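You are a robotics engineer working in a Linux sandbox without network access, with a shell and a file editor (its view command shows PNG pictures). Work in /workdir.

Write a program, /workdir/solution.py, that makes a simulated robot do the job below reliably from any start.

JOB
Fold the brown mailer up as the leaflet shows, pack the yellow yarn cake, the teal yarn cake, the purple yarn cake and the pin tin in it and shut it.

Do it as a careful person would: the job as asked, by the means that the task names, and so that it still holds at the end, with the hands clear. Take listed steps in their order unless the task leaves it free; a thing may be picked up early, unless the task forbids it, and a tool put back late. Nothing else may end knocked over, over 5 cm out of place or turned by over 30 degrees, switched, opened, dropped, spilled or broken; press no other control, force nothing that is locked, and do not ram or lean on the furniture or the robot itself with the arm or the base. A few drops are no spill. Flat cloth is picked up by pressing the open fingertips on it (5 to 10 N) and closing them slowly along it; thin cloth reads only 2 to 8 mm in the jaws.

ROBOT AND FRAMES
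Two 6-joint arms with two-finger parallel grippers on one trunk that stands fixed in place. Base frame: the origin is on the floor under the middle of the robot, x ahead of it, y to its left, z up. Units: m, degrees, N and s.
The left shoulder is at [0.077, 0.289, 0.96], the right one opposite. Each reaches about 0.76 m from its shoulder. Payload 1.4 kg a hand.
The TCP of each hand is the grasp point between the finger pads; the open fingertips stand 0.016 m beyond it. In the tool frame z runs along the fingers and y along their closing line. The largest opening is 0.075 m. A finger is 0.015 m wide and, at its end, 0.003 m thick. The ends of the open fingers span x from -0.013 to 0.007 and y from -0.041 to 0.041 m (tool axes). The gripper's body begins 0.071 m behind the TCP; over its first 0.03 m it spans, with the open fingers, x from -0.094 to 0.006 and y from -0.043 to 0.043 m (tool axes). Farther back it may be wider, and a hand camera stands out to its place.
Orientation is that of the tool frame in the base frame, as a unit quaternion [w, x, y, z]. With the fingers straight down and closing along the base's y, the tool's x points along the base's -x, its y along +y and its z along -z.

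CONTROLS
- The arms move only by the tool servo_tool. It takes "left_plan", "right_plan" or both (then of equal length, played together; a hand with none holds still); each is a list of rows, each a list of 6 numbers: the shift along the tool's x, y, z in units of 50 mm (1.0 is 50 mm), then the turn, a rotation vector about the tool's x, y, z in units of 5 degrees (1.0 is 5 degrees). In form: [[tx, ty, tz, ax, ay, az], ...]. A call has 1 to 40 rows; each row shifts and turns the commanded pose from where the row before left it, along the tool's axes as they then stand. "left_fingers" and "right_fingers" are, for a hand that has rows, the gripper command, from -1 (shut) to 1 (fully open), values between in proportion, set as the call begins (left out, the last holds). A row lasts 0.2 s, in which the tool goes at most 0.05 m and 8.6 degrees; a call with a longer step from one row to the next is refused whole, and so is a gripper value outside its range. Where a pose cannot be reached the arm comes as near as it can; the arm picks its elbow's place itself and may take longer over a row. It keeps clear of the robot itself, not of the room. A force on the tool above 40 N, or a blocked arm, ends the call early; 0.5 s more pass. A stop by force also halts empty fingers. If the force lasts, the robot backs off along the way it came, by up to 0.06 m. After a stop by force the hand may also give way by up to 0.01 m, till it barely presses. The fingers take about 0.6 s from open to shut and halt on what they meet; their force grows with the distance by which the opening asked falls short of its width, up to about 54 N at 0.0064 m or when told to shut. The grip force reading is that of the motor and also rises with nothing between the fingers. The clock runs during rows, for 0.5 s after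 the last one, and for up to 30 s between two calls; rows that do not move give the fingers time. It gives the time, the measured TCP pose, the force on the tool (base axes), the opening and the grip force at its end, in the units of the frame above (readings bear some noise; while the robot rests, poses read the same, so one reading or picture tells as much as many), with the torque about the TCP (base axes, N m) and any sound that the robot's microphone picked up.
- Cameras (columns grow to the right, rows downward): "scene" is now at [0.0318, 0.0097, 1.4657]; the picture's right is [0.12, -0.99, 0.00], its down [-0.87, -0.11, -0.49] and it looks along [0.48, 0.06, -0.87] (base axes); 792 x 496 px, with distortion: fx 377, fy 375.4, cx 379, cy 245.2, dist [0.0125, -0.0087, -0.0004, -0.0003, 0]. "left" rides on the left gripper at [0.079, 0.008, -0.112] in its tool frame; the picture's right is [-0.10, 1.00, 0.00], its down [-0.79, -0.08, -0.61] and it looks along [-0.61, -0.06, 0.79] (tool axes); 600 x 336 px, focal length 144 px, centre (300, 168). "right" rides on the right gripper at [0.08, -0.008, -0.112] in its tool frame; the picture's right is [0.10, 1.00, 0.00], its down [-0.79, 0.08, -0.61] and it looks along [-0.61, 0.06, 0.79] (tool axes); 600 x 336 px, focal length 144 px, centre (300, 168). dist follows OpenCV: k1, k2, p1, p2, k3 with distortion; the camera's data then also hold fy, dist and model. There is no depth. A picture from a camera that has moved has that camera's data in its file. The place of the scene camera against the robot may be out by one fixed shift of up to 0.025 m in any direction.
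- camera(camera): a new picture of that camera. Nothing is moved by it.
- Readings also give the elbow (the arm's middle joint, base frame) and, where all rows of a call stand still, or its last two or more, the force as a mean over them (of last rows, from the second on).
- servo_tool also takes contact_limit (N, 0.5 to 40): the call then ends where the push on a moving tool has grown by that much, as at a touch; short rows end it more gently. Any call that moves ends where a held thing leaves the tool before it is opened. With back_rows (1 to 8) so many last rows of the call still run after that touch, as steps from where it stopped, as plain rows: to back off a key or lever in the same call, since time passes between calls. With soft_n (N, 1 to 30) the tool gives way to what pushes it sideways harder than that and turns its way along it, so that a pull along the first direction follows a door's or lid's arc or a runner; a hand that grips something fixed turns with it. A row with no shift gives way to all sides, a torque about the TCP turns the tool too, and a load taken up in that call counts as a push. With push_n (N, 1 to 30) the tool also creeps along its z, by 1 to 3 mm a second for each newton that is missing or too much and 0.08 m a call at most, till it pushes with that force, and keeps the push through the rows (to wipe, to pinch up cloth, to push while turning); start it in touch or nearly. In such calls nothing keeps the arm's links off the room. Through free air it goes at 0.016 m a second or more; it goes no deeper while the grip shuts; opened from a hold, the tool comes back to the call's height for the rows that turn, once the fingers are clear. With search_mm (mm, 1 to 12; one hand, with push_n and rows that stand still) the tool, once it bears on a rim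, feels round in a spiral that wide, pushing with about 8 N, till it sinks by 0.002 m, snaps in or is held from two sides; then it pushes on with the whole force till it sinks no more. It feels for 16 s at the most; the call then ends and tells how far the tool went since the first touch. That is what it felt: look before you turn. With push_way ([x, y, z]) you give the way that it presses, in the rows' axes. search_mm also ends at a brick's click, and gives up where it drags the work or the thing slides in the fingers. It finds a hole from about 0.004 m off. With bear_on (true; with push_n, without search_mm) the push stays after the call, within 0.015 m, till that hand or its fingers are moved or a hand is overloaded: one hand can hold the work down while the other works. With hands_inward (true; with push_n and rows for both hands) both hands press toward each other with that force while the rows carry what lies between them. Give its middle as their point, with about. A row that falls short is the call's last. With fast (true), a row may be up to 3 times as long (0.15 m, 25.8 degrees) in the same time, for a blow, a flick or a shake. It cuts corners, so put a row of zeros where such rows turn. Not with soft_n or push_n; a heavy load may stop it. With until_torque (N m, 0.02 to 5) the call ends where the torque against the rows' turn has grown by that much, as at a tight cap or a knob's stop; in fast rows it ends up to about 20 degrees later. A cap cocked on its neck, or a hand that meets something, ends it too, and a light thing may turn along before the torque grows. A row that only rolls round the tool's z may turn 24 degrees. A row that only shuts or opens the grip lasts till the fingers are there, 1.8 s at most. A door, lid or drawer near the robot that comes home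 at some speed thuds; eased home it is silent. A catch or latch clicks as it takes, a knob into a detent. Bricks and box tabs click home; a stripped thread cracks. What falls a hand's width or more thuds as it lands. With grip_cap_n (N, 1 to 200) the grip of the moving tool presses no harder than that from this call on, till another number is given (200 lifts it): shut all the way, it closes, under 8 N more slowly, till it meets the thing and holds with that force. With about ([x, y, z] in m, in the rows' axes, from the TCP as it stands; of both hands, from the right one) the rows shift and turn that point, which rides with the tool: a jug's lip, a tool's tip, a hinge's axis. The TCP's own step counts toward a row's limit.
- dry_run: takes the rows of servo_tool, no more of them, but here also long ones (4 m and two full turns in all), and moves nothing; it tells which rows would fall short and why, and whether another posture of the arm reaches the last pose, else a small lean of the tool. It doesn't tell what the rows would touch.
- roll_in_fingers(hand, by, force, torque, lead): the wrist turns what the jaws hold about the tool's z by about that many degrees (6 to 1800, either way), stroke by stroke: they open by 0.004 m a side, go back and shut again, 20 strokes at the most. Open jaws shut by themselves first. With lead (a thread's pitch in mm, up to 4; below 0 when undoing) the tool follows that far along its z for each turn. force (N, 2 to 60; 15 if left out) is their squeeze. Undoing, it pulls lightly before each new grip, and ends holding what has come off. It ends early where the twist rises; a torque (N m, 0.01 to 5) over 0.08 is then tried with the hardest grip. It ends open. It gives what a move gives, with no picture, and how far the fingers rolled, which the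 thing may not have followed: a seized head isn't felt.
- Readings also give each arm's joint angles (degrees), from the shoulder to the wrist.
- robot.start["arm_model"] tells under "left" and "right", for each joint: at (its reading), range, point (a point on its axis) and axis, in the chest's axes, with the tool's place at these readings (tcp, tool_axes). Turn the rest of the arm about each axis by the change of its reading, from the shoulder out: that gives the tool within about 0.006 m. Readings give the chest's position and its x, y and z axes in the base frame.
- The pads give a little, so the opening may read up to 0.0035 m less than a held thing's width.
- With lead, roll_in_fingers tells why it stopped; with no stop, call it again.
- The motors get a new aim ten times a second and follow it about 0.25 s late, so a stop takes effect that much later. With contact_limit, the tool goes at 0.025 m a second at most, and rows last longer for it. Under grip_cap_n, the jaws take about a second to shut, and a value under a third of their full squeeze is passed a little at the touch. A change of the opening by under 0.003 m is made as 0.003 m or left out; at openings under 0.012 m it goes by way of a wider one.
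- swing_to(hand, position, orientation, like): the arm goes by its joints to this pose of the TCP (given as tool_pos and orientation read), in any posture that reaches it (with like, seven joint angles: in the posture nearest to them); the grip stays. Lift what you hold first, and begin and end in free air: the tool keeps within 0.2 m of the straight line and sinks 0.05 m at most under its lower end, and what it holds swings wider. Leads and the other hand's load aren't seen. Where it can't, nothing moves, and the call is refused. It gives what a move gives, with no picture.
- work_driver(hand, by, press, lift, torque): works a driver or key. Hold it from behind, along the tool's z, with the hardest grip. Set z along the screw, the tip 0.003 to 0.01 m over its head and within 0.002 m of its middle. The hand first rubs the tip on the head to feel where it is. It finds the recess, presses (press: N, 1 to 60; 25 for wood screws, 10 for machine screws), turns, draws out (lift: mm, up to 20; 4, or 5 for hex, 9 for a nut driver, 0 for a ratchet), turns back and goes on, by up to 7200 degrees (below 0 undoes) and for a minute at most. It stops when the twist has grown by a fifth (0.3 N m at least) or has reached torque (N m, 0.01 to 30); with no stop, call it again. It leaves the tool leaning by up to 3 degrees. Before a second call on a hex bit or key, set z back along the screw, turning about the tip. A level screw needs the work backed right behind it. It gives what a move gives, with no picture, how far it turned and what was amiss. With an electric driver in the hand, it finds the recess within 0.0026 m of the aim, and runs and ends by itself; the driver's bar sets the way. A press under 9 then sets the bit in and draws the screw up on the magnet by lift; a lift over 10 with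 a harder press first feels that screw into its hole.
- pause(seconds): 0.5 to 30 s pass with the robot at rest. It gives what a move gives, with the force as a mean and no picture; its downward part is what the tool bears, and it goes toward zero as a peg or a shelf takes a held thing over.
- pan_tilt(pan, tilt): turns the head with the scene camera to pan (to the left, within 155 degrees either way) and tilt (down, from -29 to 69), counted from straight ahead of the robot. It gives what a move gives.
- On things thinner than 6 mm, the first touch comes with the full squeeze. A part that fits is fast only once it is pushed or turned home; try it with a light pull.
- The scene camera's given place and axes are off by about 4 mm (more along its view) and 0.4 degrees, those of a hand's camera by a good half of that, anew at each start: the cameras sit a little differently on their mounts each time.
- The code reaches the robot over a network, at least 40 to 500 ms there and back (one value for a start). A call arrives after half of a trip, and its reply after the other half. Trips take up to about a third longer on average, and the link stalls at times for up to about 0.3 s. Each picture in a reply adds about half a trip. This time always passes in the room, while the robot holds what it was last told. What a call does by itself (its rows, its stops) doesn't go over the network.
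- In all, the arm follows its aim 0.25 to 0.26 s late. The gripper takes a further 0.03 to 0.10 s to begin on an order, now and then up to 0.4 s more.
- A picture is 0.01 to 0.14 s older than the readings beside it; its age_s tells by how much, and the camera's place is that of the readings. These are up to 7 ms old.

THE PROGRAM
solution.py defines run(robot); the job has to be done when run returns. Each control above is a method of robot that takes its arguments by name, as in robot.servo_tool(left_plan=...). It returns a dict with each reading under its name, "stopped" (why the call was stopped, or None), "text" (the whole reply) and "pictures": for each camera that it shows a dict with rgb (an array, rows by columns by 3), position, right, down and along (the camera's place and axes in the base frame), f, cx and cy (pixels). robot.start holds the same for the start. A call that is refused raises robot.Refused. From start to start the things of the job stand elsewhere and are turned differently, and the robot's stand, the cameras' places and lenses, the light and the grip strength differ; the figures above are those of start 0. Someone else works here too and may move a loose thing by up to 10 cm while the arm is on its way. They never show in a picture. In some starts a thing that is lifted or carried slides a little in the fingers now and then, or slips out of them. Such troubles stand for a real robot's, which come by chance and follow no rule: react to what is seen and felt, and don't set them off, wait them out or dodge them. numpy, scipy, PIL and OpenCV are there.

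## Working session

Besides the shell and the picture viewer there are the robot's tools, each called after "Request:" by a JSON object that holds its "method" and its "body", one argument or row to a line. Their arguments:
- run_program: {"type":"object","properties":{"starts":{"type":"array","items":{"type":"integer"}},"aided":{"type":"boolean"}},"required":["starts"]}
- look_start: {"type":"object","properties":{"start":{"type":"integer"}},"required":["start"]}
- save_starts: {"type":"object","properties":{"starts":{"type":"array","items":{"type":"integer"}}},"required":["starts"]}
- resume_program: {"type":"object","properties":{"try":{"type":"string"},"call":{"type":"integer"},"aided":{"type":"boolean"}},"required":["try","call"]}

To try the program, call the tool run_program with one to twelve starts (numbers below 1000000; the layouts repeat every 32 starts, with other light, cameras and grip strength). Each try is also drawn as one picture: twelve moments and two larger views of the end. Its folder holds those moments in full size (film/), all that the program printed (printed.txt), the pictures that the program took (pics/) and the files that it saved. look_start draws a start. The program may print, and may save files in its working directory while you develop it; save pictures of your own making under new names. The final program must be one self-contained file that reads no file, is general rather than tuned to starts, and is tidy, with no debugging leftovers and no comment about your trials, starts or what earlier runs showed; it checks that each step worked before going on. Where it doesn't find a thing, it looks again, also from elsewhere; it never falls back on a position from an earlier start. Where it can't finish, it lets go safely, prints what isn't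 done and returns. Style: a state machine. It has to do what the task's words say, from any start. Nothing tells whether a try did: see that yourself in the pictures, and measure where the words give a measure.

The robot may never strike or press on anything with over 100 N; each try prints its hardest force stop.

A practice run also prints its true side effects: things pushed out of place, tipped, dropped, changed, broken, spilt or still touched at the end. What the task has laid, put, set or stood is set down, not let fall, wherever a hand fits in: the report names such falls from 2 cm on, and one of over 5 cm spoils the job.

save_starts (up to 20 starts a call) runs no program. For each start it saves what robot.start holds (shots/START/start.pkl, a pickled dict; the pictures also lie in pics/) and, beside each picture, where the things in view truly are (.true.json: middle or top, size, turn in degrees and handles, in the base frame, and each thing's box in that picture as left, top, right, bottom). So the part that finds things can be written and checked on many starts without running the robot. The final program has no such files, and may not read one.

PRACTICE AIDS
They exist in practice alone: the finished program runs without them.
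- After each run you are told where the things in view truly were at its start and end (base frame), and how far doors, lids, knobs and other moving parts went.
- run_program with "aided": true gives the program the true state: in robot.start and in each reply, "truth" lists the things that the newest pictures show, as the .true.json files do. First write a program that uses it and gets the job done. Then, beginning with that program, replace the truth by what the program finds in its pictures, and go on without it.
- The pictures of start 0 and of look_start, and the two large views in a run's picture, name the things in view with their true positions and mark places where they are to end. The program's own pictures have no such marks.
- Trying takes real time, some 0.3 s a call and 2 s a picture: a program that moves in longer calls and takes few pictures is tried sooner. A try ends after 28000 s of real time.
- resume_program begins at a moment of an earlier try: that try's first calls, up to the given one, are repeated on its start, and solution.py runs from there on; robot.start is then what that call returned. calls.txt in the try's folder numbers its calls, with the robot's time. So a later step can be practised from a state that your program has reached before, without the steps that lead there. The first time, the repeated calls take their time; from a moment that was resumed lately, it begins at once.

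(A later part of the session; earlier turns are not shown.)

View /workdir/runs/092_start12/film.png

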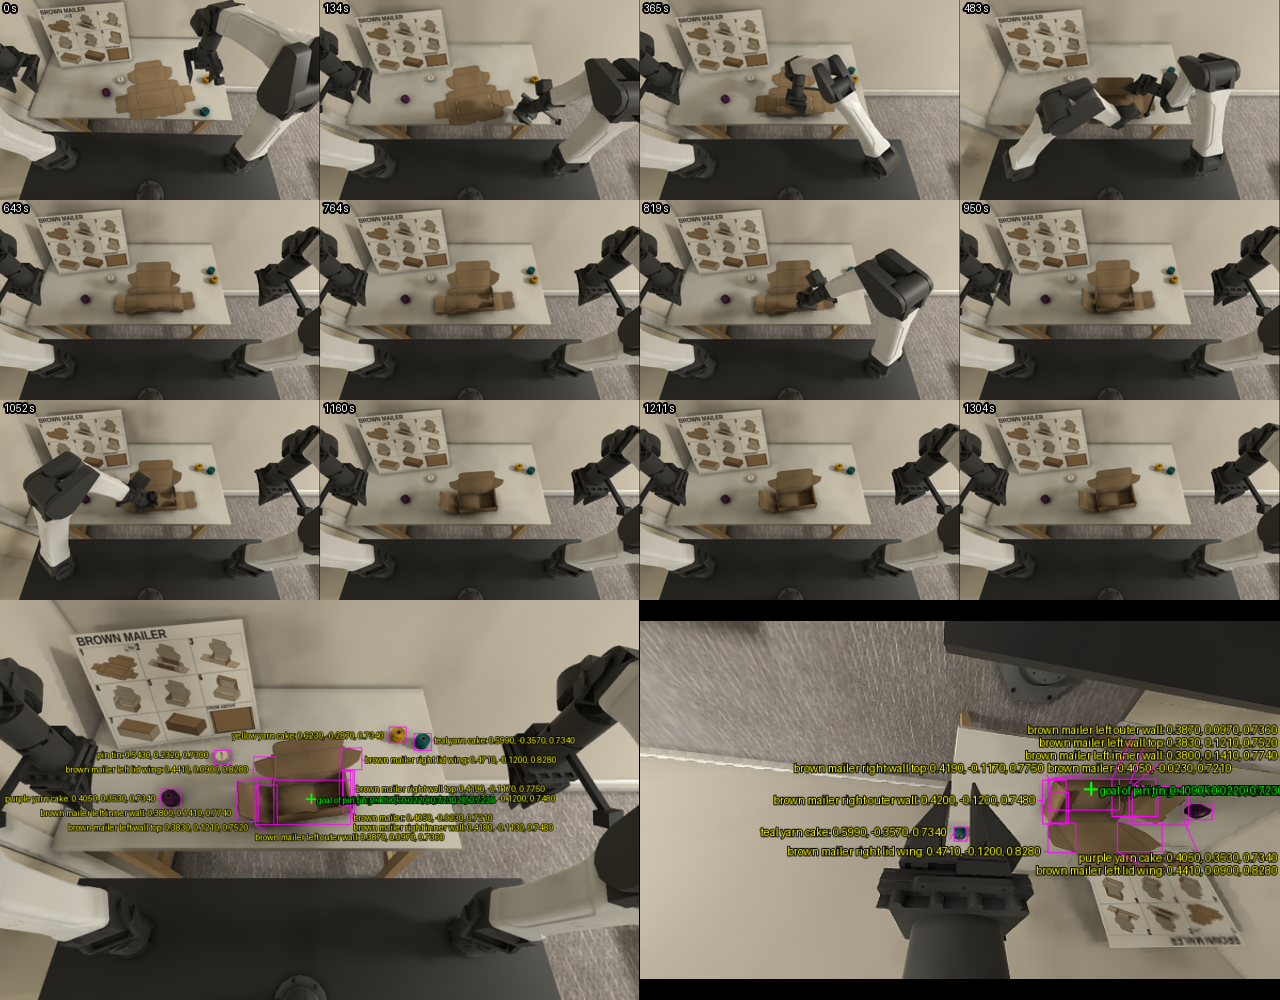

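```bash
cd /workdir; wc -l src/*.py dev/*.py; cat src/a_base.py src/b_vision.py
```

```text
   177 src/a_base.py
   255 src/b_vision.py
   148 src/b_worlds.py
   194 src/c_motion.py
    95 src/d_hands.py
    83 src/d_looks.py
   327 src/e_table.py
   294 src/f_fold.py
    35 src/g_pack.py
    90 src/h_lid.py
    84 src/i_run.py
    88 dev/ck.py
   119 dev/dv.py
    17 dev/feas.py
    15 dev/geo.py
     9 dev/k0.py
    15 dev/k1.py
    15 dev/k2.py
   108 dev/lib.py
   141 dev/model.py
    22 dev/mont.py
    17 dev/ov.py
    29 dev/rec.py
    18 dev/rect.py
    19 dev/surv.py
    15 dev/t1.py
    23 dev/t2.py
    21 dev/t3.py
    40 dev/t4.py
    14 dev/t5.py
    43 dev/t6.py
    12 dev/t7.py
  2582 total
"""Fold the brown mailer as its leaflet shows, pack three yarn cakes and the pin tin, shut it.

Lengths are in millimetres and angles in degrees unless a name says otherwise.  The box frame
has its origin on the table under the middle of the mailer's floor, x towards the lid, y to the left.
"""
import itertools
import re

import cv2
import numpy as np
from scipy.spatial.transform import Rotation

HANDS = ("left", "right")
SIDE = {"left": 1, "right": -1}
OTHER = {"left": "right", "right": "left"}
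RAD = np.pi / 180
UP = np.array([0.0, 0.0, 1.0])
DOWN = np.diag([-1.0, 1.0, -1.0])


class Failure(Exception):
    """A step did not work and could not be made good."""


# ---------------------------------------------------------------- geometry

def vec(*values):
    return np.array(values, float)


def unit(v):
    return np.asarray(v, float) / np.linalg.norm(v)


def turn(rotvec):
    """Rotation matrix of a rotation vector in degrees."""
    return cv2.Rodrigues(np.asarray(rotvec, float) * RAD)[0]


def rotvec(matrix):
    return Rotation.from_matrix(matrix).as_rotvec() / RAD


def rx(angle):
    return turn((angle, 0, 0))


def ry(angle):
    return turn((0, angle, 0))


def rz(angle):
    return turn((0, 0, angle))


def wrap(angle):
    return (angle + 180) % 360 - 180


def blend(a, b, share):
    """The pose that lies this share of the way from pose a to pose b."""
    return a[0] + (b[0] - a[0]) * share, a[1] @ turn(rotvec(a[1].T @ b[1]) * share)


# ---------------------------------------------------------------- arm kinematics

JOINT_POINTS = vec((60, 300, 960), (80, 300, 960), (80, 300, 1224), (325, 300, 1284),
                   (399, 300, 1323.5), (434.3, 300, 1284), (565.3, 300, 1240))
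JOINT_ZERO = vec(0, 0, 90, 0, 90, 0)
JOINT_LOW = vec(-145, -85, 30, -84, 8, -114)
JOINT_HIGH = vec(170, 115, 172, 84, 172, 114)
JOINT_AXES = {s: vec((0, 0, -s), (0, 1, 0), (0, 1, 0), (0, 1, 0), (0, 0, s), (-s, 0, 0)) for s in (1, -1)}
LINK_WAYS = np.array([unit(JOINT_POINTS[j + 1] - JOINT_POINTS[j]) for j in (1, 2, 3)])
EXACT_ARM = np.zeros(15)
TIP = vec(0, 0, 16)  # the end of the shut fingers in the tool frame


def chain(hand, joints, errors=EXACT_ARM):
    """Tool place, tool axes, joint places and joint axes.

    errors holds the joints' offsets (6), the mount's shift and turn (6) and the links' stretch (3).
    """
    points = JOINT_POINTS.copy()
    points[2:5] += np.cumsum(LINK_WAYS * errors[12:15, None], axis=0)
    points[5:] += points[4] - JOINT_POINTS[4]
    points[:, 1] *= SIDE[hand]
    axes = JOINT_AXES[SIDE[hand]]
    angles = joints + errors[:6] - JOINT_ZERO
    frame = turn(errors[9:12])
    shift = points[0] - frame @ points[0] + errors[6:9]
    places, ways = np.empty((6, 3)), np.empty((6, 3))
    for j in range(6):
        places[j], ways[j] = frame @ points[j] + shift, frame @ axes[j]
        frame = frame @ turn(axes[j] * angles[j])
        shift = places[j] - frame @ points[j]
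    return frame @ points[6] + shift, frame @ vec((0, 0, 1), (0, 1, 0), (-1, 0, 0)), places, ways


def jacobian(point, places, ways):
    """Shift (mm) and turn (degrees) of a point on the tool for a degree of each joint."""
    return np.vstack([np.cross(ways, point - places).T * RAD, ways.T])


def solve_arm(hand, pose, seed=None, errors=EXACT_ARM):
    """Joint angles for a pose of the fingertips, and by how much they miss it (the place counts most)."""
    place, axes = pose
    if seed is None:
        bearing = np.arctan2(SIDE[hand] * place[1] - 300, place[0] - 60) / RAD
        seed = vec(-bearing, 45, 90, 45, 90, 0)
    joints, weight = seed.copy(), vec(1, 1, 1, 0.7, 0.7, 0.7)
    for _ in range(40):
        at, frame, places, ways = chain(hand, joints, errors)
        at = at + frame @ TIP
        miss = np.r_[place - at, rotvec(axes @ frame.T)] * weight
        slope = jacobian(at, places, ways) * weight[:, None]
        pull = slope.T @ miss
        slope[:, ((joints <= JOINT_LOW) & (pull < 0)) | ((joints >= JOINT_HIGH) & (pull > 0))] = 0
        step = np.linalg.solve(slope.T @ slope + (0.002 + 0.02 * np.linalg.norm(miss)) * np.eye(6), slope.T @ miss)
        if np.abs(step).max() < 0.003:
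            break
        joints = np.clip(joints + step * min(1, 12 / np.abs(step).max()), JOINT_LOW, JOINT_HIGH)
    return joints, np.linalg.norm(miss)


# ---------------------------------------------------------------- the mailer

CARD = 3.0


def build_panels():
    """Each panel of the flat blank: its parent, its crease (point and axis) and its outline."""
    def whole(half):
        return half + [(x, -y) for x, y in half[::-1]]

    table = {
        "floor": (None, (0, 0), (0, 1), whole([(-54, 98.2), (54, 98.2)])),
        "front": ("floor", (-54, 0), (0, 1),
                  whole([(-97.5, 2), (-100, 7.5), (-106.5, 10.5), (-106.5, 95), (-54, 95)])),
        "back": ("floor", (54, 0), (0, -1), whole([(54, 95), (107, 95)])),
        "lid": ("back", (107, 0), (0, -1), whole([(107, 87.2), (211.5, 87.2)])),
        "tuck": ("lid", (211.5, 0), (0, -1), whole([(211.5, 82), (238, 82), (248, 79.3), (255.3, 72), (258, 62)])),
    }
    ear = [(57, 95), (57, 140), (61, 144), (90, 144), (102.5, 122), (105, 95)]
    tabbed = [(51.5, 158.1), (48.5, 208.5), (38, 208.5), (37, 212), (19, 212), (18, 208.5)]
    wing = [(109, 87.2), (111, 97), (120, 109), (135, 122), (155, 131), (191, 131), (205, 87.2)]
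    for hand, s in SIDE.items():
        for name, parent, crease, outline in (
                ("outer", "floor", 98.2, [(-54, 98.2), (-54, 151.3), (54, 151.3), (54, 98.2)]),
                ("rim", hand + " outer", 151.3, [(-51.5, 151.3), (-51.5, 158.1), (51.5, 158.1), (51.5, 151.3)]),
                ("inner", hand + " rim", 158.1, tabbed + [(-x, y) for x, y in tabbed[::-1]]),
                ("front ear", "front", 95, [(-x, y) for x, y in ear]),
                ("back ear", "back", 95, ear),
                ("wing", "lid", 87.2, wing)):
            table[f"{hand} {name}"] = (parent, (0, s * crease), (s, 0), [(x, s * y) for x, y in outline])
    return {name: (parent, vec(*point, CARD / 2), vec(*axis, 0), vec(*outline))
            for name, (parent, point, axis, outline) in table.items()}


PANELS = build_panels()
CREASES = [name for name in PANELS if name != "floor"]


def panel_frames(angles):
    """For each panel, the turn and shift that take it from the flat blank to its folded place."""
    frames = {"floor": (np.eye(3), np.zeros(3))}
    for name in CREASES:
        parent, point, axis, _ = PANELS[name]
        frame, shift = frames[parent]
        fold = frame @ turn(axis * angles.get(name, 0))
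        frames[name] = fold, shift + frame @ point - fold @ point
    return frames


def on_panel(angles, name, x, y, z=CARD / 2):
    """Where a point of the flat blank lies in the box frame when the creases stand at these angles."""
    frame, shift = panel_frames(angles)[name]
    return frame @ vec(x, y, z) + shift


# ---------------------------------------------------------------- pictures

class View:
    """A picture with its camera's lens, and the camera's place as the robot reads it."""

    def __init__(self, name, data):
        self.name = name
        self.rgb = np.asarray(data["rgb"], np.float32)
        self.height, self.width = self.rgb.shape[:2]
        self.focal = vec(data["f"], data.get("fy", data["f"]))
        self.centre = vec(data["cx"], data["cy"])
        self.dist = np.array(data.get("dist", np.zeros(5)), float)
        left, _, right = np.linalg.svd(np.array([data["right"], data["down"], data["along"]]).T)
        self.read_pose = np.array(data["position"]) * 1000, left @ right

    def project(self, points, pose):
        local = (points - pose[0]) @ pose[1]
        depth = np.maximum(local[..., 2], 1.0)
        x, y = local[..., 0] / depth, local[..., 1] / depth
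        if self.dist.any():
            k1, k2, p1, p2, k3 = self.dist
            r2 = np.minimum(x * x + y * y, 2.5)
            gain = 1 + r2 * (k1 + r2 * (k2 + r2 * k3))
            x, y = (x * gain + 2 * p1 * x * y + p2 * (r2 + 2 * x * x),
                    y * gain + p1 * (r2 + 2 * y * y) + 2 * p2 * x * y)
        return np.stack([x, y], -1) * self.focal + self.centre

    def inside(self, pixels, margin=4):
        return np.all((pixels > margin) & (pixels < vec(self.width, self.height) - 1 - margin), axis=-1)


def sample(image, pixels):
    """The image's values at these (fractional) pixels."""
    flat = pixels.reshape(-1, 2).astype(np.float32)
    grid = np.concatenate([flat, np.zeros((256 - len(flat) % 256, 2), np.float32)]).reshape(-1, 256, 2)
    values = cv2.remap(image, grid[..., 0], grid[..., 1], cv2.INTER_LINEAR, borderMode=cv2.BORDER_REPLICATE)
    return values.reshape(-1, *image.shape[2:])[:len(flat)].reshape(*pixels.shape[:-1], *image.shape[2:])


def warmth(rgb):
    return np.log((rgb[..., 0] + 4) / (rgb[..., 2] + 4))


def edge_samples(spacing=5.0):
    """Points along the panels' edges, in pairs (lower and upper face), with panel numbers and directions."""
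    panel, points, ways = [], [], []
    for number, (_, _, _, outline) in enumerate(PANELS.values()):
        for a, b in zip(outline, np.roll(outline, -1, 0)):
            length = np.linalg.norm(b - a)
            count = round(length / spacing) if length > 7 else 0
            for i in range(count):
                for z in (0, CARD):
                    panel.append(number)
                    points.append((*(a + (b - a) * (i + 0.5) / count), z))
                    ways.append((*(b - a) / length, 0))
    return np.array(panel), np.array(points), np.array(ways)


EDGE_PANEL, EDGE_POINTS, EDGE_WAYS = edge_samples()


def folded(frames, panel, points):
    turns = np.array([frames[name][0] for name in PANELS])
    shifts = np.array([frames[name][1] for name in PANELS])
    return np.einsum("nij,nj->ni", turns[panel], points) + shifts[panel]


def clip_near(points, pose, near=10.0):
    """The part of a polygon that lies in front of the camera."""
    depth = (points - pose[0]) @ pose[1][:, 2] - near
    if depth.min() >= 0:
        return points
    kept = []
    for a, b, da, db in zip(points, np.roll(points, -1, 0), depth, np.roll(depth, -1)):
        if da >= 0:
            kept.append(a)
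        if (da >= 0) != (db >= 0):
            kept.append(a + (b - a) * da / (da - db))
    return np.array(kept)


def draw_mailer(view, pose, frames, zoom):
    mask = np.zeros((view.height * zoom, view.width * zoom), np.uint8)
    for name, (frame, shift) in frames.items():
        outline = PANELS[name][3]
        low, high = (np.c_[outline, np.full(len(outline), z)] @ frame.T + shift for z in (0, CARD))
        sides = [np.array([low[i - 1], low[i], high[i], high[i - 1]]) for i in range(len(outline))]
        for face in [low, high] + sides:
            face = clip_near(face, pose)
            if len(face):
                pixels = (view.project(face, pose) + 0.5) * zoom - 0.5
                cv2.fillPoly(mask, [np.round(pixels * 8).astype(np.int32)], 1, shift=3)
    return mask


def silhouette(view, pose, frames, zoom=3):
    """Numbers of the edge samples on the mailer's outline in this view, their pixels and outward normals."""
    mask = draw_mailer(view, pose, frames, zoom)
    points = folded(frames, EDGE_PANEL, EDGE_POINTS)
    pixels = view.project(points, pose)
    along = view.project(folded(frames, EDGE_PANEL, EDGE_POINTS + 0.1 * EDGE_WAYS), pose) - pixels
    normals = along[:, ::-1] * (1, -1) / (np.linalg.norm(along, axis=1)[:, None] + 1e-12)

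    def covered(reach):
        return sample(mask, (pixels + reach * normals + 0.5) * zoom - 0.5) > 0

    ahead, behind = (~(covered(0.8 * s) | covered(1.5 * s) | covered(3 * s)) & covered(-2 * s) for s in (1, -1))
    normals[behind] *= -1
    keep = (ahead | behind) & view.inside(pixels) & ((points - pose[0]) @ pose[1][:, 2] > 20)
    both = keep[::2] & keep[1::2]
    upper_out = np.sum((pixels[1::2] - pixels[::2]) * normals[::2], axis=1) > 0
    keep[::2] &= ~(both & upper_out)
    keep[1::2] &= ~(both & ~upper_out)
    return np.nonzero(keep)[0], pixels[keep], normals[keep]


def find_edges(view, pixels, normals, reach):
    """How far along each normal, within its reach, brown card gives way to a paler ground, and where it does so at all."""
    steps = np.arange(-np.ceil(reach.max()) - 3, np.ceil(reach.max()) + 3.01, 0.5)
    line = pixels[:, None] + steps[None, :, None] * normals[:, None]
    across = (normals[:, ::-1] * (-1, 1))[:, None]
    colour = sum(sample(view.rgb, line + k * across) for k in (-1, 0, 1)) / 3
    inner = (colour[:, :-12] + colour[:, 1:-11] + colour[:, 2:-10]) / 3
    outer = (colour[:, 12:] + colour[:, 11:-1] + colour[:, 10:-2]) / 3
    steps, blue = steps[6:-6], colour[..., 2]
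    likely = (warmth(inner) - warmth(outer) > 0.2) & (outer[..., 2] > 1.15 * inner[..., 2]) & (inner.sum(-1) > 60)
    rise = (blue[:, 7:-5] + blue[:, 8:-4] - blue[:, 5:-7] - blue[:, 4:-8]) / (outer[..., 2] + 1)
    away = np.abs(steps) / reach[:, None]
    score = np.where(likely & (away <= 1), rise, 0) * np.exp(-0.5 * away ** 2)
    best, rows = score.argmax(1), np.arange(len(pixels))
    found = (score[rows, best] > 0.15) & (best > 0) & (best < len(steps) - 1)
    best = np.clip(best, 1, len(steps) - 2)
    a, b, c = rise[rows, best - 1], rise[rows, best], rise[rows, best + 1]
    return steps[best] + 0.5 * np.clip(0.5 * (a - c) / np.minimum(a - 2 * b + c, -1e-6), -1, 1), found


# ---------------------------------------------------------------- what the robot believes

def state_layout():
    """Where each unknown sits in the state vector, and its spread at the outset."""
    arm = [1.2, 1.2, 1.2, 2.5, 1.8, 2.0] + [10, 6, 5] + [0.8] * 3 + [1.8] * 3
    lens = [2.2] * 3 + [0.3] * 3
    blocks = [("left", arm), ("right", arm), ("left camera", lens), ("right camera", lens),
              ("scene camera", [13] * 3 + [0.4] * 3), ("box", [100, 100, 30]), ("table", [1]),
              ("creases", [0.01] * len(CREASES)), ("jitter", [0.5] * 3 + [0.1] * 3)]
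    where, spread = {}, []
    for name, values in blocks:
        where[name] = np.arange(len(spread), len(spread) + len(values))
        spread += values
    return where, np.array(spread, float)


WHERE, SPREAD = state_layout()


class Belief:
    """A Kalman filter over the arms' and cameras' errors, the mailer's place and its creases' angles."""

    def __init__(self):
        self.state = np.zeros(len(SPREAD))
        self.state[WHERE["table"]] = 720
        self.cover = np.diag(SPREAD ** 2)

    def __getitem__(self, name):
        return self.state[WHERE[name]]

    def reset(self, index, value, spread):
        self.cover[index, :] = self.cover[:, index] = 0
        self.cover[index, index] = np.square(spread)
        self.state[index] = value

    def loosen(self, name, spread):
        self.cover[WHERE[name], WHERE[name]] += np.square(spread)

    def copy(self):
        other = Belief()
        other.state, other.cover = self.state.copy(), self.cover.copy()
        return other

    def expect(self, angles, spread):
        for name, angle in angles.items():
            self.reset(WHERE["creases"][CREASES.index(name)], angle, spread)

    def angles(self, state=None):
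        return dict(zip(CREASES, (self.state if state is None else state)[WHERE["creases"]]))

    def box(self, state=None):
        state = self.state if state is None else state
        x, y, yaw = state[WHERE["box"]]
        return vec(x, y, state[WHERE["table"]][0]), rz(yaw)

    def camera(self, view, state=None):
        """The camera's true pose in the base frame."""
        state = self.state if state is None else state
        lens = state[WHERE[view.name + " camera"]]
        place, axes = view.read_pose
        if view.name in HANDS:
            read_place, read_axes = view.read_tool
            at, frame = chain(view.name, view.joints, state[WHERE[view.name]])[:2]
            place = at + frame @ (read_axes.T @ (place - read_place) + lens[:3])
            axes = frame @ turn(lens[3:]) @ read_axes.T @ axes
        else:
            place, axes = place + lens[:3], turn(lens[3:]) @ axes
        jitter = state[WHERE["jitter"]]
        return place + jitter[:3], turn(jitter[3:]) @ axes

    def camera_on_box(self, view, state=None):
        (place, axes), (origin, frame) = self.camera(view, state), self.box(state)
        return frame.T @ (place - origin), frame.T @ axes

    def pixels(self, view, index, state):
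        points = folded(panel_frames(self.angles(state)), EDGE_PANEL[index], EDGE_POINTS[index])
        return view.project(points, self.camera_on_box(view, state))

    def involved(self, view):
        names = [view.name + " camera", "box", "table", "creases", "jitter"] + [view.name] * (view.name in HANDS)
        return np.concatenate([WHERE[name] for name in names])

    def slopes(self, view, index, normals, state):
        """How far each of these edge samples moves along its normal for a step of each unknown (pixels)."""
        pixels, slope = self.pixels(view, index, state), np.zeros((len(index), len(state)))
        for i in self.involved(view):
            moved = self.pixels(view, index, state + 0.01 * np.eye(len(state))[i]) - pixels
            slope[:, i] = np.sum(moved * normals, axis=1) / 0.01
        return slope

    def outline(self, view, state):
        return silhouette(view, self.camera_on_box(view, state), panel_frames(self.angles(state)))

    def update(self, view, noise=0.6):
        """Fit the mailer's outline in the view; gives the share of the outline that was found."""
        self.reset(WHERE["jitter"], 0, SPREAD[WHERE["jitter"]] * (1 if view.name in HANDS else 0.1))
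        state, certainty = self.state.copy(), np.linalg.inv(self.cover)
        for width in (1, 0.75, 0.5, 0.25, 0, 0):
            index, pixels, normals = self.outline(view, state)
            if len(index) < 10:
                return 0.0
            slope = self.slopes(view, index, normals, state)
            reach = 2.5 * np.clip(1.6 * np.sqrt(np.sum(slope @ self.cover * slope, axis=1)), 3.2, 12) ** width
            offsets, found = find_edges(view, pixels, normals, reach)
            if found.sum() < 10:
                return 0.0
            index, targets, normals = index[found], (pixels + offsets[:, None] * normals)[found], normals[found]
            miss, slope, scale = -offsets[found], slope[found], reach[found] / 4
            for _ in range(4):
                weight = 1 / (1 + (miss / scale) ** 2) / np.maximum(noise, scale) ** 2
                total = (slope.T * weight) @ slope + certainty
                state = state - np.linalg.solve(total, slope.T @ (weight * miss) + certainty @ (state - self.state))
                miss = np.sum((self.pixels(view, index, state) - targets) * normals, axis=1)
        share = np.sum(np.abs(miss) < 1.2) / len(found)
        if share > 0.25:
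            self.state, self.cover = state, np.linalg.inv(total)
        return share
```

```bash
cd /workdir; cat src/c_motion.py src/d_hands.py src/d_looks.py
```

```text
# ---------------------------------------------------------------- moving the arms

FRICTION = vec(0.42, 0.22, 0.3, 0.72, 0.7, 0.77)       # how far each joint rests behind its command when idle
GEAR_LOSS = 0.15                                       # and how much farther for each degree of strain
WEIGHT = vec(0, 36, 26, 4.3, 4.3, 0)                   # what each joint carries (N)
SAG = vec(0, 0.014, 0.055, 0.05, 0.14, 0)              # the share of it that the motors do not make up for
MOST_STRAIN, MOST_LAG = 15.0, 100.0                    # an arm that lags much more counts as blocked
BACKLASH = vec(0.2, 0.06, 0.02, 0.07, 0.1, 0.06)       # how far each link rests behind its motor
STIFFNESS = vec(80, 80, 80, 10, 10, 10) * 1000 * RAD   # N mm for a degree


def matrix_of(quaternion):
    return Rotation.from_quat(np.roll(quaternion, -1)).as_matrix()


def wrench(push=()):
    return np.r_[push, np.zeros(6)][:6]


def friction(hand, joints, strain):
    """For each joint, the dead band about its command and the sag under the arm's weight (degrees)."""
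    _, frame, places, ways = chain(hand, joints)
    levers = jacobian(places[5] + 50 * frame[:, 2], places, ways)[2] / RAD
    levers[1] = 0.6 * levers[1] + 0.4 * jacobian((places[2] + places[3]) / 2, places, ways)[2, 1] / RAD
    carried = WEIGHT * levers / STIFFNESS
    return FRICTION + GEAR_LOSS * np.abs(carried + strain), SAG * carried


class Rig:
    """The robot, driven in true coordinates: it makes up for the arms' errors and their joints' friction."""

    def __init__(self, robot):
        self.robot = robot
        self.belief = Belief()
        self.reading = robot.start
        self.clicks = 0
        self.site = None
        self.head = None
        self.seen = None
        self.creased = False
        self.carried = None
        self.command = {hand: self.read_joints(hand) for hand in HANDS}
        self.exact = dict.fromkeys(HANDS, False)
        self.way = {hand: np.zeros(6) for hand in HANDS}
        self.strain = {hand: np.zeros(6) for hand in HANDS}
        self.goal = {hand: None for hand in HANDS}
        self.push = {hand: np.zeros(6) for hand in HANDS}

    def read_tool(self, hand):
        return np.array(self.reading[hand + "_tool_pos"]) * 1000, matrix_of(self.reading[hand + "_orientation"])

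    def read_joints(self, hand):
        """The joint readings, sharpened with the finer reading of the tool's place."""
        joints = np.delete(np.array(self.reading[hand + "_joint angles"], float), 2)
        at, _, places, ways = chain(hand, joints)
        slope = jacobian(at, places, ways)[:3]
        return joints + slope.T @ np.linalg.solve(slope @ slope.T + 8 * np.eye(3), self.read_tool(hand)[0] - at)

    def joints(self, hand):
        return self.read_joints(hand) - BACKLASH * self.way[hand]

    def tip(self, hand):
        """The true pose of the point midway between the fingers' ends."""
        place, axes = chain(hand, self.joints(hand), self.belief[hand])[:2]
        return place + axes @ TIP, axes

    def width(self, hand):
        return self.reading[hand + "_width"] * 1000

    def solve(self, hand, pose, seed=None):
        return solve_arm(hand, pose, seed, self.belief[hand])

    def view(self, name):
        view = View(name, self.robot.camera(camera=name)["pictures"][name])
        if name in HANDS:
            view.read_tool, view.joints = self.read_tool(name), self.joints(name)
        return view

    def fill(self, commands):
        """The commands with further rows put in wherever a step would be too long."""
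        rows = {hand: [self.command[hand]] for hand in commands}
        for targets in zip(*commands.values()):
            steps = [(chain(hand, rows[hand][-1]), chain(hand, target)) for hand, target in zip(commands, targets)]
            parts = int(np.ceil(max(max(np.linalg.norm(b[0] - a[0]) / 42, np.linalg.norm(rotvec(a[1].T @ b[1])) / 7.6, 1)
                                    for a, b in steps)))
            for hand, target in zip(commands, targets):
                rows[hand] += list(np.linspace(rows[hand][-1], target, parts + 1)[1:])
        return rows

    def send(self, commands, openings=None, **options):
        """Play rows of commanded joint angles, as many for each hand.

        A stop sets both arms' commands back to where the arms are.  Unless a thing is being carried, the
        stop that reports a thing leaving the fingers is only card giving way, and the rows go on.
        """
        options.update({hand + "_fingers": float(np.clip(width / 37.5 - 1, -1, 1))
                        for hand, width in (openings or {}).items()})
        for _ in range(12):
            rows = self.fill(commands)
            for hand in rows:
                poses = [chain(hand, joints)[:2] for joints in rows[hand][:41]]
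                options[hand + "_plan"] = [np.r_[a[1].T @ (b[0] - a[0]) / 50, rotvec(a[1].T @ b[1]) / 5].tolist()
                                           for a, b in zip(poses, poses[1:])]
            self.reading = self.robot.servo_tool(**options)
            self.clicks += self.reading["text"].count("click")
            stop, played = self.reading["stopped"], len(poses) - 1
            holding = {hand: self.command[hand] for hand in HANDS if stop and hand not in rows and self.push[hand].any()}
            self.command.update({hand: rows[hand][played] for hand in rows})
            for hand in HANDS if stop else rows if "out of reach" in self.reading["text"] else ():
                self.command[hand], self.exact[hand] = self.read_joints(hand), False
            if stop and (self.carried or "left the tool" not in stop):
                raise Failure(stop)
            if stop:
                played = int(re.search(r"row (\d+)|$", stop)[1] or played) - 1
            commands = {hand: rows[hand][played + 1:] for hand in rows}
            count = len(next(iter(commands.values())))
            if not count:
                return
            commands.update({hand: [command] * count for hand, command in holding.items()})
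        raise Failure("the arms were stopped again and again")

    def swing(self, hand, pose):
        """Go by the joints to a pose in free air, after which the arm's command is known exactly."""
        joints = solve_arm(hand, pose)[0]
        self.reading = self.robot.swing_to(hand=hand, position=((pose[0] - pose[1] @ TIP) / 1000).tolist(),
                                           orientation=np.roll(Rotation.from_matrix(pose[1]).as_quat(), 1).tolist())
        self.command[hand], self.exact[hand] = joints, True
        self.way[hand] = np.clip((joints - self.read_joints(hand)) / FRICTION, -1, 1)
        self.goal[hand], self.push[hand], self.strain[hand] = None, np.zeros(6), np.zeros(6)

    def lead(self, hand, aims):
        """Commands under which the joints, for all their friction, follow the aims and push as asked."""
        now, way, before, rows = self.joints(hand), self.way[hand], self.strain[hand], []
        for *pose, push in aims:
            joints, miss = self.solve(hand, pose, now)
            if miss > 7:
                raise Failure(f"the {hand} hand cannot reach {np.round(pose[0])}")
            _, _, places, ways = chain(hand, joints)
            slope = jacobian(pose[0], places, ways)
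            strain = slope.T @ (push / vec(RAD, RAD, RAD, 1, 1, 1)) / STIFFNESS
            strain /= max(1, np.abs(strain).max() / MOST_STRAIN, np.linalg.norm(slope[:3] @ strain) / MOST_LAG)
            way = np.clip(way + (joints - now + strain - before) / 0.2, -1, 1)
            band, sag = friction(hand, joints, strain)
            rows.append(joints + (BACKLASH + band) * way + sag + strain)
            now, before = joints, strain
        self.way[hand], self.strain[hand] = way, before
        return rows

    def move(self, paths, openings=None, step=12.0, hold=2, least=1, **options):
        """Take the fingertips through aims (as many for each hand), at most step mm to a row.

        An aim is a place, tool axes and, if the hand is to push there, a force or a wrench.
        """
        aims = {}
        for hand, path in paths.items():
            aims[hand] = [(*(self.goal[hand] or self.tip(hand)), self.push[hand])]
            aims[hand] += [(*aim[:2], wrench(*aim[2:])) for aim in (path if isinstance(path, list) else [path])]
        rows = {hand: [] for hand in aims}
        for pairs in zip(*(zip(path, path[1:]) for path in aims.values())):
            parts = int(np.ceil(max(max(np.linalg.norm(b[0] - a[0]) / step, least,
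                                        np.linalg.norm(rotvec(a[1].T @ b[1])) / min(7, step / 2.5)) for a, b in pairs)))
            for hand, (a, b) in zip(aims, pairs):
                rows[hand] += [(*blend(a, b, k), a[2] + (b[2] - a[2]) * k) for k in np.arange(1, parts + 1) / parts]
        commands = {hand: self.lead(hand, rows[hand]) for hand in aims}
        for hand in aims:
            commands[hand] += commands[hand][-1:] * hold
            self.goal[hand], self.push[hand] = rows[hand][-1][:2], rows[hand][-1][2]
        self.send(commands, openings, **options)

    def miss(self, hand):
        """From the fingertips to their goal."""
        return self.goal[hand][0] - self.tip(hand)[0]

    def settle(self, hands, tolerance=1.0, tries=4):
        """Nudge the joints until the fingertips are on their goals."""
        for _ in range(tries):
            commands = {}
            for hand in hands:
                place, axes = self.tip(hand)
                miss = np.r_[self.goal[hand][0] - place, rotvec(self.goal[hand][1] @ axes.T)]
                if np.linalg.norm(miss[:3]) < tolerance:
                    continue
                slope = jacobian(place, *chain(hand, self.joints(hand))[2:]) * vec(1, 1, 1, .3, .3, .3)[:, None]
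                miss[3:] *= 0.3
                step = np.linalg.solve(slope.T @ slope + 0.02 * np.eye(6), slope.T @ miss)
                way = np.clip(self.way[hand] + step / 0.1, -1, 1)
                band = friction(hand, self.joints(hand), self.strain[hand])[0]
                command = self.command[hand] + step + (band + BACKLASH) * (way - self.way[hand]) * 0.9
                commands[hand], self.way[hand] = [command] * 2, way
            if not commands:
                return
            self.send(commands)


# ---------------------------------------------------------------- ways of using the hands

def stance(hand, lean=0, toward=0, heading=0):
    """Tool axes in the box frame.

    The hand leans towards the robot (toward = 0) or its own side (90).  The fingers close from left
    to right (heading = 0) or from front to back (90, their broad side turned to the other hand).
    """
    mirror = np.diag([1.0, -SIDE[hand], 1.0])
    return mirror @ rz(toward) @ ry(-lean) @ rz(heading - toward) @ mirror @ DOWN


def sided(hand, x, y, z):
    """A point or direction, its y counted towards the hand's own side."""
    return vec(x, SIDE[hand] * y, z)


def above(pose, height):
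    return pose[0] + UP * height, pose[1]


def touching(point, normal, axes, opening=0, finger=None):
    """The pose in which a fingertip just touches a surface at this point.

    Of open fingers it is the one that lies in the direction given as finger.
    """
    x, y, _ = axes.T @ normal
    if finger is None:
        return point + normal * (6.5 * abs(x) + 3 * abs(y)), axes
    closing = axes[:, 1] * np.sign(axes[:, 1] @ finger)
    return point + normal * (6.5 * abs(x) + 1.5 * abs(y)) - closing * (opening / 2 + 1.5), axes


def placed(rig, aims):
    """Aims in the box frame, turned into the base frame."""
    origin, frame = rig.belief.box()
    return [(origin + frame @ place, frame @ axes, (wrench(*push).reshape(2, 3) @ frame.T).ravel())
            for place, axes, *push in (aims if isinstance(aims, list) else [aims])]


def work(rig, hand, aims, opening=None, **options):
    """Move one hand through aims given in the box frame."""
    rig.move({hand: placed(rig, aims)}, None if opening is None else {hand: opening}, **options)


def reaches(rig, hand, poses):
    """Whether the hand gets to all these poses without stretching or folding its arm to the utmost."""
    return all(miss < 1 and 42 < joints[2] < 165 for joints, miss in (rig.solve(hand, pose) for pose in poses))


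def parking(hand):
    return sided(hand, 270, 400, 950), DOWN


def park(rig, *hands):
    """Take the hands aside, out of the head camera's way."""
    rig.move({hand: parking(hand) for hand in hands}, step=40, hold=0)
    for hand in hands:
        if not rig.exact[hand]:
            rig.swing(hand, parking(hand))


def lift_off(rig, hand, distance=70):
    """Take the push off and draw the fingers back the way they point."""
    place, axes = rig.goal[hand]
    rig.move({hand: [(place, axes), (place + UP * 8, axes), (place + unit(UP - axes[:, 2]) * distance, axes)]},
             step=15, least=2, hold=0)


def let_go(rig, hand, opening=30):
    """Take the push off, open the fingers, draw them back and park the hand."""
    rig.move({hand: rig.tip(hand)}, least=3, hold=1)
    rig.move({hand: rig.goal[hand]}, {hand: opening}, hold=3, grip_cap_n=200)
    lift_off(rig, hand)
    park(rig, hand)


def hold_down(rig, hand, x, y, axes):
    """Pin the card to the table with the shut fingertips."""
    pose = touching(sided(hand, x, y, CARD), UP, axes)
    work(rig, hand, above(pose, 25), 0, step=30)
    work(rig, hand, above(pose, 1), step=8, hold=1)
    work(rig, hand, (*pose, -18 * UP), least=4)


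def pinch(rig, hand, approach, grip, opening, force, thickness=CARD):
    """Lower the open fingers astride a wall and shut them on it."""
    work(rig, hand, approach, opening, step=30)
    work(rig, hand, grip, step=10)
    rig.settle([hand], 1.2, 3)
    work(rig, hand, grip, 0, hold=7, grip_cap_n=force)
    if not thickness / 2 < rig.width(hand) < thickness + 5:
        raise Failure(f"the {hand} hand did not get hold of the card")


# ---------------------------------------------------------------- looking

GAZES = [((20, 110, 110), rz(-30)), ((70, 40, 60), ry(-25) @ rz(-70)), ((-20, 30, 55), rx(-30) @ rz(-90)),
         ((30, 140, 55), rx(-30)), ((60, 20, 55), rx(-25) @ ry(-20) @ rz(20)), ((-20, 60, 60), ry(15) @ rz(-20))]
HEAD_POSES = ((0, 62), (0, 50), (-22, 62), (22, 62))


def glances(rig):
    """Pictures of the head camera from one pose of the head after another; the first is its usual one."""
    for pan, tilt in HEAD_POSES:
        if rig.head != (pan, tilt):
            rig.reading, rig.head = rig.robot.pan_tilt(pan=pan, tilt=tilt), (pan, tilt)
        yield rig.view("scene")


def overviews(rig):
    """Pictures of the hands' cameras from above their own halves of the table."""
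    for x, hand in itertools.product((330, 430), HANDS):
        rig.move({hand: (sided(hand, x, 270, 900), stance(hand, 15))}, step=30, hold=3)
        view = rig.view(hand)
        park(rig, hand)
        yield view


def look(rig, *guesses, spread=10):
    """Find the mailer anew, since it may have been moved; each guess holds angles that creases may now have."""
    for view in glances(rig):
        trials = []
        for guess in guesses or ({},):
            trials.append(rig.belief.copy())
            trials[-1].loosen("box", (3, 3, 1))
            trials[-1].loosen("creases", 1.5 * rig.creased)
            trials[-1].expect(guess, spread)
        *place, yaw = rig.belief["box"]
        match = match_mailer(view, trials[0], place, (140, 140), yaw + np.arange(-32, 33, 4))
        if np.any(np.abs(match - rig.belief["box"]) > (9, 9, 5)):
            for trial in trials[:]:
                trials.append(trial.copy())
                trials[-1].reset(WHERE["box"], match, (8, 8, 3))
        shares = [trial.update(view) for trial in trials]
        if max(shares) > 0.4:
            rig.belief, rig.seen = trials[np.argmax(shares)], view
            return rig.belief.angles()
    raise Failure("the mailer is not to be seen")


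def survey(rig):
    """Find the flat blank wherever it lies, the table's edges and the leaflet."""
    park(rig, *HANDS)
    for view in glances(rig):
        belief = rig.belief.copy()
        belief.reset(WHERE["box"], HANDY, (100, 100, 30))
        belief.reset(WHERE["box"], match_mailer(view, belief, (420, -50), (240, 320), range(-180, 180, 4)), (20, 20, 4))
        if belief.update(view) > 0.4 and (leaflet := find_leaflet(view, belief)):
            rig.belief, rig.site = belief, Site(belief["table"][0], find_table(view, belief), leaflet)
            return
    raise Failure("the blank and the leaflet are not to be seen")


def calibrate(rig, hand):
    """Look at the flat blank in several postures of the arm, which shows the arm's errors."""
    origin, frame = rig.belief.box()
    anchor, mirror = origin + frame @ vec(50, 0, 0) - vec(50, 0, 0), np.diag([1.0, SIDE[hand], 1.0])
    anchor[0] = np.clip(anchor[0], 330, 400)
    for _ in range(20):
        poses = [(anchor + mirror @ place, mirror @ axes @ mirror @ DOWN) for place, axes in GAZES]
        if min(rig.site.off_leaflet(place + HULL @ axes.T).min() for place, axes in poses) < 25:
            anchor[0] -= 12
        elif reaches(rig, hand, poses):
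            break
        else:
            anchor += sided(hand, -3, 15, 0)
    fitted = 0
    for pose in poses:
        rig.move({hand: pose}, {hand: 0}, step=30, hold=3)
        view, trial = rig.view(hand), rig.belief.copy()
        if trial.update(view) > 0.45:
            rig.belief, fitted = trial, fitted + 1
    park(rig, hand)
    if fitted < 4:
        raise Failure(f"the {hand} hand's camera did not make out the blank")
```

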